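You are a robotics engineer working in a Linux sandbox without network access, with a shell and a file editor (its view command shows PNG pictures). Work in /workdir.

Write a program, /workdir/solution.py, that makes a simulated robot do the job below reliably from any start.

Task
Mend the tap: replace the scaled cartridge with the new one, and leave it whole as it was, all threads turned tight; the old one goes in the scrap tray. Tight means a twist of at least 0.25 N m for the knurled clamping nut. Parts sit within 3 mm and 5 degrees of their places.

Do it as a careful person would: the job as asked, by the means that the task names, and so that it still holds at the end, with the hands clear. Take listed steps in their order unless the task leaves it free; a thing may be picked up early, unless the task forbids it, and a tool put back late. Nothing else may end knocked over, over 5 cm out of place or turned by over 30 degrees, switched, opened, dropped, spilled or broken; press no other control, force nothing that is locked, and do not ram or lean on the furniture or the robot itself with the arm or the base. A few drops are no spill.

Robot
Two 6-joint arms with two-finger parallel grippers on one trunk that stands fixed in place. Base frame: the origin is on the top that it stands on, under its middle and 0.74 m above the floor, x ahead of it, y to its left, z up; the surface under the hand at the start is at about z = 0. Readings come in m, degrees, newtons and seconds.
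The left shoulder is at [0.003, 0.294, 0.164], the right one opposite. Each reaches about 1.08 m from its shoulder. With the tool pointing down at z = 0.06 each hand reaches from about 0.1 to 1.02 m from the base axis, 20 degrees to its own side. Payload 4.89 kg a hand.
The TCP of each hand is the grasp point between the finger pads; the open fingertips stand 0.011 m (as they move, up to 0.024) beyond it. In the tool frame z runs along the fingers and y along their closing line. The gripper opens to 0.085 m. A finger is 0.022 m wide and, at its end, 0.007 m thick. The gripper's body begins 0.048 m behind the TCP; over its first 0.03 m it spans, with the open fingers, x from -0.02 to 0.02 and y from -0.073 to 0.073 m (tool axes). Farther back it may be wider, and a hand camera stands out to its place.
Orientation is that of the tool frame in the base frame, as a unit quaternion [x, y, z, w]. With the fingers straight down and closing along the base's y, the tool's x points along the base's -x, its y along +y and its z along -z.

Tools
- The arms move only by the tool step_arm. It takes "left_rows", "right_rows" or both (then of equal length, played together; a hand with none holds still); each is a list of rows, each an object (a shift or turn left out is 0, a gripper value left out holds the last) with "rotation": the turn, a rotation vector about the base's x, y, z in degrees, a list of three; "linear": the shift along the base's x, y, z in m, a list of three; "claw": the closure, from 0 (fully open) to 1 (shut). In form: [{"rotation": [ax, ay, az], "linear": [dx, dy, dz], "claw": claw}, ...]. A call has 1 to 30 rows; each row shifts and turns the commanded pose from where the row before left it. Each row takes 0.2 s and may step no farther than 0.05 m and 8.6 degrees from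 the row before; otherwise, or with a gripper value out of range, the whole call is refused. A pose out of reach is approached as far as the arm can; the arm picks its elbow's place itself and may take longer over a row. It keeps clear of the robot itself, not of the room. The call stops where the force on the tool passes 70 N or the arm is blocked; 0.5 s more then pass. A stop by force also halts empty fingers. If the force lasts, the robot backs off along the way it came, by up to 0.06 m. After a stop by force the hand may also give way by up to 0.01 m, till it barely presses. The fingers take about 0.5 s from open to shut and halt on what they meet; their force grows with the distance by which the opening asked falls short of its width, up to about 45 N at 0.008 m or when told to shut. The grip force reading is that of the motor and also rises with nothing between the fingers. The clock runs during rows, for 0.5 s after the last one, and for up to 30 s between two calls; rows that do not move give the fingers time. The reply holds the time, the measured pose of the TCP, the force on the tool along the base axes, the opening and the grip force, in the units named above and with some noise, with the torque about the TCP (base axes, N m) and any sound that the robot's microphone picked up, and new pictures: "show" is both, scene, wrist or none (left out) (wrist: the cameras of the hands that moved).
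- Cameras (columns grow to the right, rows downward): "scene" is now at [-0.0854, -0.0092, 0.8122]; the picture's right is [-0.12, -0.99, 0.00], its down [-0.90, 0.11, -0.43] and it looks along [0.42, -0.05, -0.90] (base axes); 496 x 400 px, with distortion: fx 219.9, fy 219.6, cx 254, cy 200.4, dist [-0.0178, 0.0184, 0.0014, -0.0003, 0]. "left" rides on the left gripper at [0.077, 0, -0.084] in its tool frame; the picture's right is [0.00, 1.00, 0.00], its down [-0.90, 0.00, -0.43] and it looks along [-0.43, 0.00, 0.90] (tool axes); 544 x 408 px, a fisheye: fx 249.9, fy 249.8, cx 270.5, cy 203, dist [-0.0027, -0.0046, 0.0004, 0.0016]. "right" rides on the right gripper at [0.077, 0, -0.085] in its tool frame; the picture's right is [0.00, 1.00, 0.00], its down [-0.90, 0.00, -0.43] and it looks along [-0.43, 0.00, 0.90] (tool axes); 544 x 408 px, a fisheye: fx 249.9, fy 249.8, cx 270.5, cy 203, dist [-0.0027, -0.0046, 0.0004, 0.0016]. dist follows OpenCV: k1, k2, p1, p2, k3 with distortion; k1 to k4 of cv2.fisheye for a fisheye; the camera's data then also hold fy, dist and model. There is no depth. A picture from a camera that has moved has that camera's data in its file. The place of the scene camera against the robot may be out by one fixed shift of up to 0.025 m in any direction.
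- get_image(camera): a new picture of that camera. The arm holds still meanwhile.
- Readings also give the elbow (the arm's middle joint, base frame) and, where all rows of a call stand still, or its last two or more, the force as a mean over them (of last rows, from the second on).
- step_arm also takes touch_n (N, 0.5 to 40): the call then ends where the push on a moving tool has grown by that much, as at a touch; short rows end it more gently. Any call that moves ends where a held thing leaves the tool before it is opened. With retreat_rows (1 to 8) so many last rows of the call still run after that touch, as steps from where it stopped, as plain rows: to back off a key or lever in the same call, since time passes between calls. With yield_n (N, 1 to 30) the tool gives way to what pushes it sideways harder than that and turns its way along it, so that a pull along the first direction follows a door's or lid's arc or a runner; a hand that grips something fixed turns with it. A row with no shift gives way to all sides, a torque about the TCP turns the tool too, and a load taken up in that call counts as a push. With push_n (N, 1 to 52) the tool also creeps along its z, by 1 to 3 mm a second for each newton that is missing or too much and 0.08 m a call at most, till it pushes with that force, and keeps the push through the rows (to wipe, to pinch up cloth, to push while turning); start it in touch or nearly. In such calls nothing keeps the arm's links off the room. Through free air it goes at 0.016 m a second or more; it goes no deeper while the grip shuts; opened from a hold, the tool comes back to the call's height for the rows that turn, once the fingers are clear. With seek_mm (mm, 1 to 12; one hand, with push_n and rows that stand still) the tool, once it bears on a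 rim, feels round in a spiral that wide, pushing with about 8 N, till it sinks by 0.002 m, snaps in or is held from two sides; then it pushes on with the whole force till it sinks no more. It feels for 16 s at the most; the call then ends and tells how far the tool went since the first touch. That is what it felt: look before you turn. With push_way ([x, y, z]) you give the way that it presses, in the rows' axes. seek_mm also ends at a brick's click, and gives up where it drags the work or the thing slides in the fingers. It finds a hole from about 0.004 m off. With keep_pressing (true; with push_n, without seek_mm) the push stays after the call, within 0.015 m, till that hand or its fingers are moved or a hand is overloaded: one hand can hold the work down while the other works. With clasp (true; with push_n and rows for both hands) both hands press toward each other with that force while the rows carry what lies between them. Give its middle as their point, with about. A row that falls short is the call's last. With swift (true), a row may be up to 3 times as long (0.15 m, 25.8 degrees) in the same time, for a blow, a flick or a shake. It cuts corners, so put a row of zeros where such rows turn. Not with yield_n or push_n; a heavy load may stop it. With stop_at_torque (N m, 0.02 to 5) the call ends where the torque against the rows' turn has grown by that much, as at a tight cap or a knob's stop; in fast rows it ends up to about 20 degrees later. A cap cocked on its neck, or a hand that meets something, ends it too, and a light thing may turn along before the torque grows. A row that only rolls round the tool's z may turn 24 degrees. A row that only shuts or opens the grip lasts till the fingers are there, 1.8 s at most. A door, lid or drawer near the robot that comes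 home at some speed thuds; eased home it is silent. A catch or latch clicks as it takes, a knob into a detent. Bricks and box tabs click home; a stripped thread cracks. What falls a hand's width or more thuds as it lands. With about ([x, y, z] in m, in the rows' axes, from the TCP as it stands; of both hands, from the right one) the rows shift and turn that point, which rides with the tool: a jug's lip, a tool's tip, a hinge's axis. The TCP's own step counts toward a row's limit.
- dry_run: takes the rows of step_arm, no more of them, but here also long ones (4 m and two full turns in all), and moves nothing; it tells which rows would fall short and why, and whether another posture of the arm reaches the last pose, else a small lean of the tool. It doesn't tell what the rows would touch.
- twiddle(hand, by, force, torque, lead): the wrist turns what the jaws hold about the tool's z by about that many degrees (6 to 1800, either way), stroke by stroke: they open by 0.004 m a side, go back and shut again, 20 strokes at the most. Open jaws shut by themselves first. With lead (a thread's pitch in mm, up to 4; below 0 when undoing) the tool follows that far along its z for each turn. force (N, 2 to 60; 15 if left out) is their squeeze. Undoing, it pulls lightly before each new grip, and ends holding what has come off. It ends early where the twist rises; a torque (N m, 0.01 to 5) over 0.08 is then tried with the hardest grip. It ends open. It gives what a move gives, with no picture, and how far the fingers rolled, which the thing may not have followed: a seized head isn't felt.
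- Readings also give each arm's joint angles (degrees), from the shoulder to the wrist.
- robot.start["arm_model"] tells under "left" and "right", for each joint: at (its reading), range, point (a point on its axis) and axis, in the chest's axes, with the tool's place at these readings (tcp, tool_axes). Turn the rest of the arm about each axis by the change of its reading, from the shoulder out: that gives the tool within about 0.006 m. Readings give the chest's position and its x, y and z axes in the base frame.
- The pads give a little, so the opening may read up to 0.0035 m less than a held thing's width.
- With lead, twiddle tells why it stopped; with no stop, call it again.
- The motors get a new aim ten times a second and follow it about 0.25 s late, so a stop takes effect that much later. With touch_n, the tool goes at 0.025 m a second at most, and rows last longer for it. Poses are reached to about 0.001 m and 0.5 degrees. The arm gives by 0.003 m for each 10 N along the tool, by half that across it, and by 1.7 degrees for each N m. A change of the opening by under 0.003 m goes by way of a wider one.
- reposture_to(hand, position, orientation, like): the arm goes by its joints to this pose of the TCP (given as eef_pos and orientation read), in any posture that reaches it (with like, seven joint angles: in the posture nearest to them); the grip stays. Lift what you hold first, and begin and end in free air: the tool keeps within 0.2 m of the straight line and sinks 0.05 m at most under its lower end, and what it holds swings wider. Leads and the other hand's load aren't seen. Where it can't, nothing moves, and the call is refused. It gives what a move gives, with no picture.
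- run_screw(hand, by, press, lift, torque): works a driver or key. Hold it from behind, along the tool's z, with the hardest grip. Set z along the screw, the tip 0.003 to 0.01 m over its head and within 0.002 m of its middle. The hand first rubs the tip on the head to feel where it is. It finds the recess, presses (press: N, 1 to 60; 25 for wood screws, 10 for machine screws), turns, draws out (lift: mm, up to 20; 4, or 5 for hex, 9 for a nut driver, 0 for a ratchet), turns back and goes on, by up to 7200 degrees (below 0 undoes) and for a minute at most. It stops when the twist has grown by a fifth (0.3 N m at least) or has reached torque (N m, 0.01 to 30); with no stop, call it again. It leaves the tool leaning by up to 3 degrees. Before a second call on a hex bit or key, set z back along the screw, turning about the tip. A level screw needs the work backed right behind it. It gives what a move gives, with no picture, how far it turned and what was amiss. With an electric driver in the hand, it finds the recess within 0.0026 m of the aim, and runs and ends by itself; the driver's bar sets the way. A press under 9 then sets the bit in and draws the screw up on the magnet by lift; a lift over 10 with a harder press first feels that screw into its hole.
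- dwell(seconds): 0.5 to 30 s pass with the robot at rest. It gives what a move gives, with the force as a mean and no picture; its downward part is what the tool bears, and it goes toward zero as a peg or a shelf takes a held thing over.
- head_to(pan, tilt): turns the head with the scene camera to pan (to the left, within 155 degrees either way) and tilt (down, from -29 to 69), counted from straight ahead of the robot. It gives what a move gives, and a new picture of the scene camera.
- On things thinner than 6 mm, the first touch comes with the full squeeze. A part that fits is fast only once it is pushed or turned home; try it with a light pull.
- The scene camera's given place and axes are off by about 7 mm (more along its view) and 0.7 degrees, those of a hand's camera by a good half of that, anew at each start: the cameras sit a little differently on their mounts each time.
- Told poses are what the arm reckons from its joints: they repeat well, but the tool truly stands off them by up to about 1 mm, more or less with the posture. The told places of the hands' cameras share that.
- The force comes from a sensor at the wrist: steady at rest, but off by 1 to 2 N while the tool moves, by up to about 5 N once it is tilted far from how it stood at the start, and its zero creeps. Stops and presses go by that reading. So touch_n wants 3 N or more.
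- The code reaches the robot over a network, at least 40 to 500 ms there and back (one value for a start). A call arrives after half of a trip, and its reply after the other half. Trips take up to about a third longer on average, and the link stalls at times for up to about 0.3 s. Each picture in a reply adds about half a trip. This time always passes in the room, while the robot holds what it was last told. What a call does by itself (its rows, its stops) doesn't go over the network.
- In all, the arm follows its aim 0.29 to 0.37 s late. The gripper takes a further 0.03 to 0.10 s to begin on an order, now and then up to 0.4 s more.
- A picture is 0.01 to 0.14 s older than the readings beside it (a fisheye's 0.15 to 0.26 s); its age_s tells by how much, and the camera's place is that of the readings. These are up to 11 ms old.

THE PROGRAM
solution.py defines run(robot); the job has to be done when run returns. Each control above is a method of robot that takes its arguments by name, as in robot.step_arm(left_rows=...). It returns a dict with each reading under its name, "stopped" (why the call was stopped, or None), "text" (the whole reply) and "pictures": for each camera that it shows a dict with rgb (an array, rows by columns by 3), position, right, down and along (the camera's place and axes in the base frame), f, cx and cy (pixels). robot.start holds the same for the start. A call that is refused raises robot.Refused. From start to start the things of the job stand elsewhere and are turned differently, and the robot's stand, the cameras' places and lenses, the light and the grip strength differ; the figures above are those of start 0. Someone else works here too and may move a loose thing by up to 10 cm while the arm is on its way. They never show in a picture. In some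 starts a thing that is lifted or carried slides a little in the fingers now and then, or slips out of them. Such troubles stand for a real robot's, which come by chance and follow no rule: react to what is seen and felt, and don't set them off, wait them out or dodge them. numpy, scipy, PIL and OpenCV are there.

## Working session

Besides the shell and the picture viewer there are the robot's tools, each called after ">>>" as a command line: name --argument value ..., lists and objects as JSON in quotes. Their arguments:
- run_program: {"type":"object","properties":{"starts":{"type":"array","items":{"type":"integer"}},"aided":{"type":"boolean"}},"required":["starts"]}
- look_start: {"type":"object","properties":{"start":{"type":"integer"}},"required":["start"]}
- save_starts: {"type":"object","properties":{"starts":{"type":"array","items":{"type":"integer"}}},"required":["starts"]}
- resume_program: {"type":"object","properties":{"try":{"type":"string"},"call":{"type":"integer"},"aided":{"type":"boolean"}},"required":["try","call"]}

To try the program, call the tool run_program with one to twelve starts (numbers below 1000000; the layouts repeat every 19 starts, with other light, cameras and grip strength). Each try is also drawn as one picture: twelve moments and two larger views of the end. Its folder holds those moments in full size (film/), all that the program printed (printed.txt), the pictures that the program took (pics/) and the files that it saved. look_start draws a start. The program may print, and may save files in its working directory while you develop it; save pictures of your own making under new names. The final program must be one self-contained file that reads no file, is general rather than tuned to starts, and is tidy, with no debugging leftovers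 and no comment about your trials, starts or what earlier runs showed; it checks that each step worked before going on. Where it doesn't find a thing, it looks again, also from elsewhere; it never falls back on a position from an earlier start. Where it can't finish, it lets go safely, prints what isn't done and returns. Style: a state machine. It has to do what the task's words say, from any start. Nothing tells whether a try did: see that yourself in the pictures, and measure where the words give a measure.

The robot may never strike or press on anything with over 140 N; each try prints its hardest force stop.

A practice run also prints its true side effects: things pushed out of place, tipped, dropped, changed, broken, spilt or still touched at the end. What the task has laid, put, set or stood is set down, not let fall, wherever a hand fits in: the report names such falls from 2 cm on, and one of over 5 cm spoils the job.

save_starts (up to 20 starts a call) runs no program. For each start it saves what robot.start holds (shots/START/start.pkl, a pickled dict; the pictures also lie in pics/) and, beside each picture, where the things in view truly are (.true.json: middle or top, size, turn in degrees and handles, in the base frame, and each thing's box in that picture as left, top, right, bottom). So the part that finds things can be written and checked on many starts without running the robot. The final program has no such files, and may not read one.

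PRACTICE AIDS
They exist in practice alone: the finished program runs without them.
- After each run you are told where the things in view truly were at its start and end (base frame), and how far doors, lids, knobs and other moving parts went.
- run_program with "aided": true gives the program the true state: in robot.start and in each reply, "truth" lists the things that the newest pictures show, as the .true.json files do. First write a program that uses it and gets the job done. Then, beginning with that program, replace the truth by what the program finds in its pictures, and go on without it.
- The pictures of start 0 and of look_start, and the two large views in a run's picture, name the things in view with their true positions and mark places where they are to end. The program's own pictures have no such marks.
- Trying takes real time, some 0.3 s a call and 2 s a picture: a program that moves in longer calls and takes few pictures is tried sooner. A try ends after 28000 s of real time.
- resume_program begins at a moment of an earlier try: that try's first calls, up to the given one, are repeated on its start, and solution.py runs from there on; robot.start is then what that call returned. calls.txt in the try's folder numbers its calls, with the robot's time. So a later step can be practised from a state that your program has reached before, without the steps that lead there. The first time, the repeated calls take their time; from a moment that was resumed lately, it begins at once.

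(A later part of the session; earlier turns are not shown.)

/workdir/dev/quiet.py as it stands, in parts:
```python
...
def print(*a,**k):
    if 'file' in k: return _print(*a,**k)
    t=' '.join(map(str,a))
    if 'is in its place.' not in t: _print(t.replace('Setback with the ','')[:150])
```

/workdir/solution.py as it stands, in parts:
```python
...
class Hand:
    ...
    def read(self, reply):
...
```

View /workdir/runs/029_start2045/film.png

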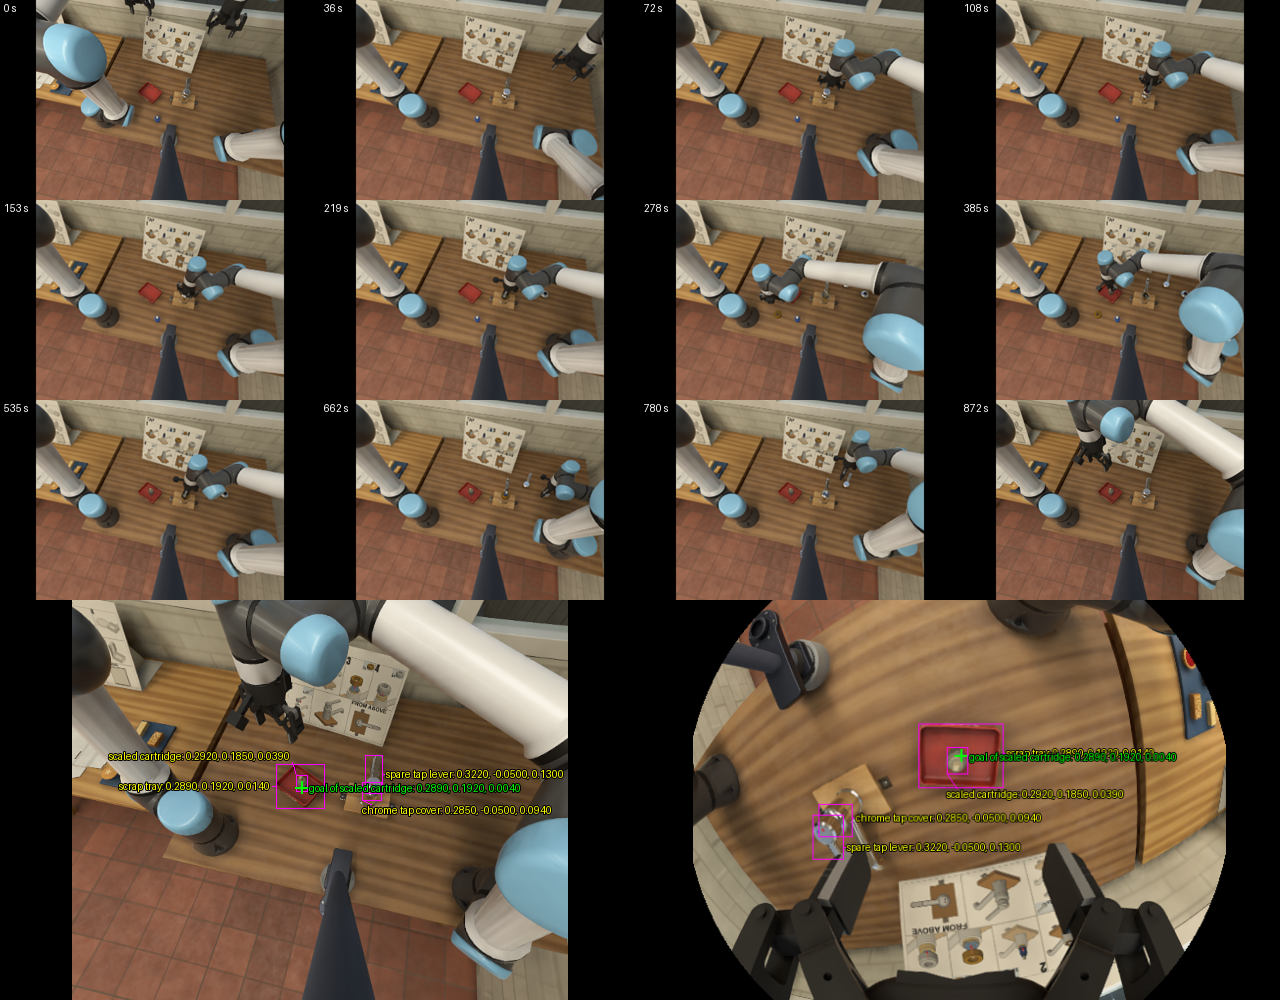

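>>> run_program --starts '[2048,2049,2050,2051,2052,2053,2054,2055,2056,2057,2058,2059]'

```text
start 2048: the program ran to its end; ended at 677 s after 460 calls; force stops 0; side effects: none; picture: runs/030_start2048/film.png
truly, at the start (base frame, m): new cartridge middle [0.166, -0.019, 0.035], turned -126.0 degrees; chrome tap cover middle [0.285, -0.1, 0.094], turned -90.0 degrees; spare tap lever middle [0.322, -0.1, 0.13], turned -90.0 degrees; scrap tray top [0.381, 0.086, 0.004], turned 140.0 degrees; scrap tray middle [0.381, 0.086, 0.014], turned 140.0 degrees; tap leaflet middle [0.638, 0.145, 0.133], turned -102.0 degrees
truly, at the end (base frame, m): new cartridge middle [0.285, -0.1, 0.093], turned -90.0 degrees; chrome tap cover middle [0.285, -0.1, 0.094], turned -3.0 degrees; spare tap lever middle [0.322, -0.1, 0.13], turned -90.0 degrees; scaled cartridge middle [0.38, 0.08, 0.039], turned -45.0 degrees; scrap tray top [0.381, 0.086, 0.004], turned 140.0 degrees; scrap tray middle [0.381, 0.086, 0.014], turned 140.0 degrees; tap leaflet middle [0.638, 0.145, 0.133], turned -102.0 degrees
The new cartridge is in its place.
Setback with the clamping nut (pick): it is no longer where it was seen
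The clamping nut is in its place.
The cover is in its place.
The lever is in its place.
The tap is mended.

start 2049: the program ran to its end; ended at 707 s after 477 calls; force stops 0; side effects: none; picture: runs/030_start2049/film.png
truly, at the start (base frame, m): new cartridge middle [0.161, 0.095, 0.035], turned 140.0 degrees; chrome tap cover middle [0.235, -0.05, 0.094], turned -90.0 degrees; spare tap lever middle [0.272, -0.05, 0.13], turned -90.0 degrees; scrap tray top [0.214, 0.278, 0.004], turned -55.0 degrees; tap leaflet middle [0.603, 0.153, 0.133], turned -79.0 degrees
truly, at the end (base frame, m): new cartridge middle [0.235, -0.05, 0.093], turned -90.0 degrees; chrome tap cover middle [0.235, -0.05, 0.094], turned -12.0 degrees; spare tap lever middle [0.272, -0.05, 0.13], turned -90.0 degrees; scaled cartridge middle [0.214, 0.271, 0.039], turned -45.0 degrees; scrap tray top [0.214, 0.278, 0.004], turned -55.0 degrees; scrap tray middle [0.214, 0.278, 0.014], turned -55.0 degrees
The new cartridge is in its place.
The clamping nut is in its place.
The cover is in its place.
The lever is in its place.
The tap is mended.

start 2050: the program ran to its end; ended at 895 s after 542 calls; force stops 0; side effects: none; picture: runs/030_start2050/film.png
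truly, at the start (base frame, m): new cartridge middle [0.104, 0.088, 0.035], turned -52.0 degrees; chrome tap cover middle [0.235, 0.0, 0.094], turned -90.0 degrees; spare tap lever middle [0.272, 0.0, 0.13], turned -90.0 degrees; scrap tray top [0.264, 0.318, 0.004], turned -95.0 degrees; tap leaflet middle [0.534, 0.135, 0.133], turned -79.0 degrees; scrap tray middle [0.264, 0.318, 0.014], turned -95.0 degrees
truly, at the end (base frame, m): new cartridge middle [0.235, 0.0, 0.093], turned -91.0 degrees; chrome tap cover middle [0.235, 0.0, 0.094], turned 104.0 degrees; spare tap lever middle [0.272, 0.0, 0.13], turned -90.0 degrees; scaled cartridge middle [0.265, 0.31, 0.039], turned -30.0 degrees; scrap tray top [0.264, 0.318, 0.004], turned -95.0 degrees; scrap tray middle [0.264, 0.318, 0.014], turned -95.0 degrees
The new cartridge is in its place.
The clamping nut is in its place.
The cover is in its place.
The lever is in its place.
The tap is mended.

start 2051: the program ran to its end; ended at 623 s after 434 calls; force stops 0; side effects: none; picture: runs/030_start2051/film.png
truly, at the start (base frame, m): new cartridge middle [0.149, -0.091, 0.035], turned -54.0 degrees; chrome tap cover middle [0.285, -0.05, 0.094], turned -90.0 degrees; spare tap lever middle [0.322, -0.05, 0.13], turned -90.0 degrees; scrap tray top [0.239, 0.2, 0.004], turned 7.0 degrees; tap leaflet middle [0.602, 0.224, 0.133], turned -106.0 degrees; scrap tray middle [0.239, 0.2, 0.014], turned 7.0 degrees
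truly, at the end (base frame, m): new cartridge middle [0.285, -0.05, 0.093], turned 90.0 degrees; chrome tap cover middle [0.285, -0.05, 0.094], turned -9.0 degrees; spare tap lever middle [0.322, -0.05, 0.13], turned -90.0 degrees; scaled cartridge middle [0.239, 0.197, 0.039], turned -30.0 degrees; scrap tray top [0.239, 0.2, 0.004], turned 7.0 degrees; scrap tray middle [0.239, 0.2, 0.014], turned 7.0 degrees
The new cartridge is in its place.
The clamping nut is in its place.
The cover is in its place.
The lever is in its place.
The tap is mended.

start 2052: the program ran to its end; ended at 540 s after 441 calls; force stops 0; side effects: none; picture: runs/030_start2052/film.png
truly, at the start (base frame, m): new cartridge middle [0.151, -0.012, 0.035], turned -72.0 degrees; chrome tap cover middle [0.285, -0.1, 0.094], turned -90.0 degrees; spare tap lever middle [0.322, -0.1, 0.13], turned -90.0 degrees; scrap tray top [0.389, 0.093, 0.004], turned -80.0 degrees; tap leaflet middle [0.6, 0.203, 0.133], turned -88.0 degrees; scrap tray middle [0.389, 0.093, 0.014], turned -80.0 degrees
truly, at the end (base frame, m): new cartridge middle [0.285, -0.1, 0.093], turned 90.0 degrees; chrome tap cover middle [0.285, -0.1, 0.094], turned -19.0 degrees; spare tap lever middle [0.322, -0.1, 0.13], turned -90.0 degrees; scaled cartridge middle [0.386, 0.089, 0.039], turned -45.0 degrees; scrap tray top [0.389, 0.093, 0.004], turned -80.0 degrees; scrap tray middle [0.389, 0.093, 0.014], turned -80.0 degrees; tap leaflet middle [0.6, 0.203, 0.133], turned -88.0 degrees
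The new cartridge is in its place.
The clamping nut is in its place.
The cover is in its place.
The lever is in its place.
The tap is mended.

start 2053: the program ran to its end; ended at 518 s after 431 calls; force stops 0; side effects: none; picture: runs/030_start2053/film.png
truly, at the start (base frame, m): new cartridge middle [0.38, -0.181, 0.035], turned -72.0 degrees; chrome tap cover middle [0.285, -0.1, 0.094], turned -90.0 degrees; spare tap lever middle [0.322, -0.1, 0.13], turned -90.0 degrees; scrap tray top [0.311, 0.197, 0.004], turned -97.0 degrees; tap leaflet middle [0.597, 0.043, 0.133], turned -106.0 degrees; scrap tray middle [0.311, 0.197, 0.014], turned -97.0 degrees
truly, at the end (base frame, m): new cartridge middle [0.285, -0.1, 0.093], turned 90.0 degrees; chrome tap cover middle [0.285, -0.1, 0.094], turned -7.0 degrees; spare tap lever middle [0.322, -0.1, 0.13], turned -90.0 degrees; scaled cartridge middle [0.311, 0.19, 0.039], turned -30.0 degrees; scrap tray top [0.311, 0.197, 0.004], turned -97.0 degrees; scrap tray middle [0.311, 0.197, 0.014], turned -97.0 degrees
The new cartridge is in its place.
The clamping nut is in its place.
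The cover is in its place.
The lever is in its place.
The tap is mended.

start 2054: the program ran to its end; ended at 674 s after 463 calls; force stops 0; side effects: none; picture: runs/030_start2054/film.png
truly, at the start (base frame, m): new cartridge middle [0.228, 0.158, 0.035], turned 179.0 degrees; chrome tap cover middle [0.285, -0.05, 0.094], turned -90.0 degrees; spare tap lever middle [0.322, -0.05, 0.13], turned -90.0 degrees; scrap tray top [0.375, 0.155, 0.004], turned -111.0 degrees; tap leaflet middle [0.588, 0.197, 0.133], turned -87.0 degrees; scrap tray middle [0.375, 0.155, 0.014], turned -111.0 degrees
truly, at the end (base frame, m): new cartridge middle [0.285, -0.05, 0.093], turned -90.0 degrees; chrome tap cover middle [0.285, -0.05, 0.094], turned 11.0 degrees; spare tap lever middle [0.322, -0.05, 0.13], turned -90.0 degrees; scaled cartridge middle [0.375, 0.15, 0.039], turned -45.0 degrees; scrap tray top [0.375, 0.155, 0.004], turned -111.0 degrees; tap leaflet middle [0.588, 0.197, 0.133], turned -87.0 degrees; scrap tray middle [0.375, 0.155, 0.014], turned -111.0 degrees
The new cartridge is in its place.
Setback with the clamping nut (pick): it is no longer where it was seen
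The clamping nut is in its place.
The cover is in its place.
The lever is in its place.
The tap is mended.

start 2055: the program ran to its end; ended at 621 s after 435 calls; force stops 0; side effects: none; picture: runs/030_start2055/film.png
truly, at the start (base frame, m): new cartridge middle [0.137, -0.031, 0.035], turned 113.0 degrees; chrome tap cover middle [0.285, -0.1, 0.094], turned -90.0 degrees; spare tap lever middle [0.322, -0.1, 0.13], turned -90.0 degrees; scrap tray top [0.36, 0.187, 0.004], turned -124.0 degrees; tap leaflet middle [0.634, 0.043, 0.133], turned -93.0 degrees; scrap tray middle [0.36, 0.187, 0.014], turned -124.0 degrees
truly, at the end (base frame, m): new cartridge middle [0.285, -0.1, 0.093], turned 90.0 degrees; chrome tap cover middle [0.285, -0.1, 0.094], turned -19.0 degrees; spare tap lever middle [0.322, -0.1, 0.13], turned -90.0 degrees; scaled cartridge middle [0.356, 0.18, 0.039], turned -30.0 degrees; scrap tray top [0.36, 0.187, 0.004], turned -124.0 degrees; scrap tray middle [0.36, 0.187, 0.014], turned -124.0 degrees; tap leaflet middle [0.634, 0.043, 0.133], turned -93.0 degrees
The new cartridge is in its place.
The clamping nut is in its place.
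The cover is in its place.
The lever is in its place.
The tap is mended.

start 2056: the program ran to its end; ended at 540 s after 433 calls; force stops 0; side effects: none; picture: runs/030_start2056/film.png
truly, at the start (base frame, m): new cartridge middle [0.381, 0.04, 0.035], turned 148.0 degrees; chrome tap cover middle [0.285, -0.1, 0.094], turned -90.0 degrees; spare tap lever middle [0.322, -0.1, 0.13], turned -90.0 degrees; scrap tray top [0.214, 0.181, 0.004], turned -106.0 degrees; tap leaflet middle [0.619, 0.149, 0.133], turned -82.0 degrees
truly, at the end (base frame, m): new cartridge middle [0.285, -0.1, 0.093], turned -90.0 degrees; chrome tap cover middle [0.285, -0.1, 0.094], turned -14.0 degrees; spare tap lever middle [0.322, -0.1, 0.13], turned -90.0 degrees; scaled cartridge middle [0.215, 0.174, 0.039], turned -30.0 degrees; scrap tray top [0.214, 0.181, 0.004], turned -106.0 degrees; scrap tray middle [0.214, 0.181, 0.014], turned -106.0 degrees
The new cartridge is in its place.
The clamping nut is in its place.
The cover is in its place.
The lever is in its place.
The tap is mended.

start 2057: the program ran to its end; ended at 858 s after 528 calls; force stops 0; side effects: none; picture: runs/030_start2057/film.png
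truly, at the start (base frame, m): new cartridge middle [0.343, 0.006, 0.035], turned -42.0 degrees; chrome tap cover middle [0.235, -0.1, 0.094], turned -90.0 degrees; spare tap lever middle [0.272, -0.1, 0.13], turned -90.0 degrees; scrap tray top [0.226, 0.182, 0.004], turned -66.0 degrees; tap leaflet middle [0.548, 0.152, 0.133], turned -89.0 degrees
truly, at the end (base frame, m): new cartridge middle [0.235, -0.1, 0.093], turned 90.0 degrees; chrome tap cover middle [0.235, -0.1, 0.094], turned 96.0 degrees; spare tap lever middle [0.272, -0.1, 0.13], turned -90.0 degrees; scaled cartridge middle [0.229, 0.174, 0.039], turned -30.0 degrees; scrap tray top [0.226, 0.182, 0.004], turned -66.0 degrees; scrap tray middle [0.226, 0.182, 0.014], turned -66.0 degrees
Setback with the scaled cartridge (lift): it has left the fingers
The new cartridge is in its place.
The clamping nut is in its place.
Setback with the cover (fit): it has shifted in the fingers
The cover is in its place.
The lever is in its place.
The tap is mended.

start 2058: the program ran to its end; ended at 598 s after 429 calls; force stops 0; side effects: none; picture: runs/030_start2058/film.png
truly, at the start (base frame, m): new cartridge middle [0.138, 0.028, 0.035], turned -73.0 degrees; chrome tap cover middle [0.285, -0.1, 0.094], turned -90.0 degrees; spare tap lever middle [0.322, -0.1, 0.13], turned -90.0 degrees; scrap tray top [0.232, 0.233, 0.004], turned -94.0 degrees; tap leaflet middle [0.583, 0.032, 0.133], turned -87.0 degrees
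truly, at the end (base frame, m): new cartridge middle [0.285, -0.1, 0.093], turned -90.0 degrees; chrome tap cover middle [0.285, -0.1, 0.094], turned 14.0 degrees; spare tap lever middle [0.322, -0.1, 0.13], turned -90.0 degrees; scaled cartridge middle [0.235, 0.23, 0.039], turned -30.0 degrees; scrap tray top [0.232, 0.233, 0.004], turned -94.0 degrees; scrap tray middle [0.232, 0.233, 0.014], turned -94.0 degrees
The new cartridge is in its place.
The clamping nut is in its place.
The cover is in its place.
The lever is in its place.
The tap is mended.

start 2059: the program ran to its end; ended at 808 s after 617 calls; force stops 0; side effects: none; picture: runs/030_start2059/film.png
truly, at the start (base frame, m): new cartridge middle [0.25, 0.028, 0.035], turned 131.0 degrees; chrome tap cover middle [0.285, -0.1, 0.094], turned -90.0 degrees; spare tap lever middle [0.322, -0.1, 0.13], turned -90.0 degrees; scrap tray top [0.381, 0.221, 0.004], turned -86.0 degrees; tap leaflet middle [0.626, 0.247, 0.133], turned -108.0 degrees; scrap tray middle [0.381, 0.221, 0.014], turned -86.0 degrees
truly, at the end (base frame, m): new cartridge middle [0.284, -0.1, 0.093], turned -90.0 degrees; chrome tap cover middle [0.285, -0.1, 0.094], turned 62.0 degrees; spare tap lever middle [0.322, -0.1, 0.13], turned -90.0 degrees; scaled cartridge middle [0.381, 0.215, 0.039], turned -30.0 degrees; scrap tray top [0.381, 0.221, 0.004], turned -86.0 degrees; scrap tray middle [0.381, 0.221, 0.014], turned -86.0 degrees; tap leaflet middle [0.626, 0.247, 0.133], turned -108.0 degrees
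Setback with the lever (set_aside): it has left the fingers
Setback with the new cartridge (fit): it has left the fingers
Setback with the new cartridge (find): it was not found
The new cartridge is in its place.
The clamping nut is in its place.
The cover is in its place.
The lever is in its place.
The tap is mended.
```

```bash
cd /workdir && md5sum solution.py dev/final_029.py && python3 -c "import ast;ast.parse(open('solution.py').read());print('parses')" && grep -nE "open\(|truth|pickle|imwrite|\.save\(" solution.py; wc -l solution.py
```

```text
64f1d8c7ab0a867ebf74d63f7a39bba8  solution.py
64f1d8c7ab0a867ebf74d63f7a39bba8  dev/final_029.py
parses
1796 solution.py
```

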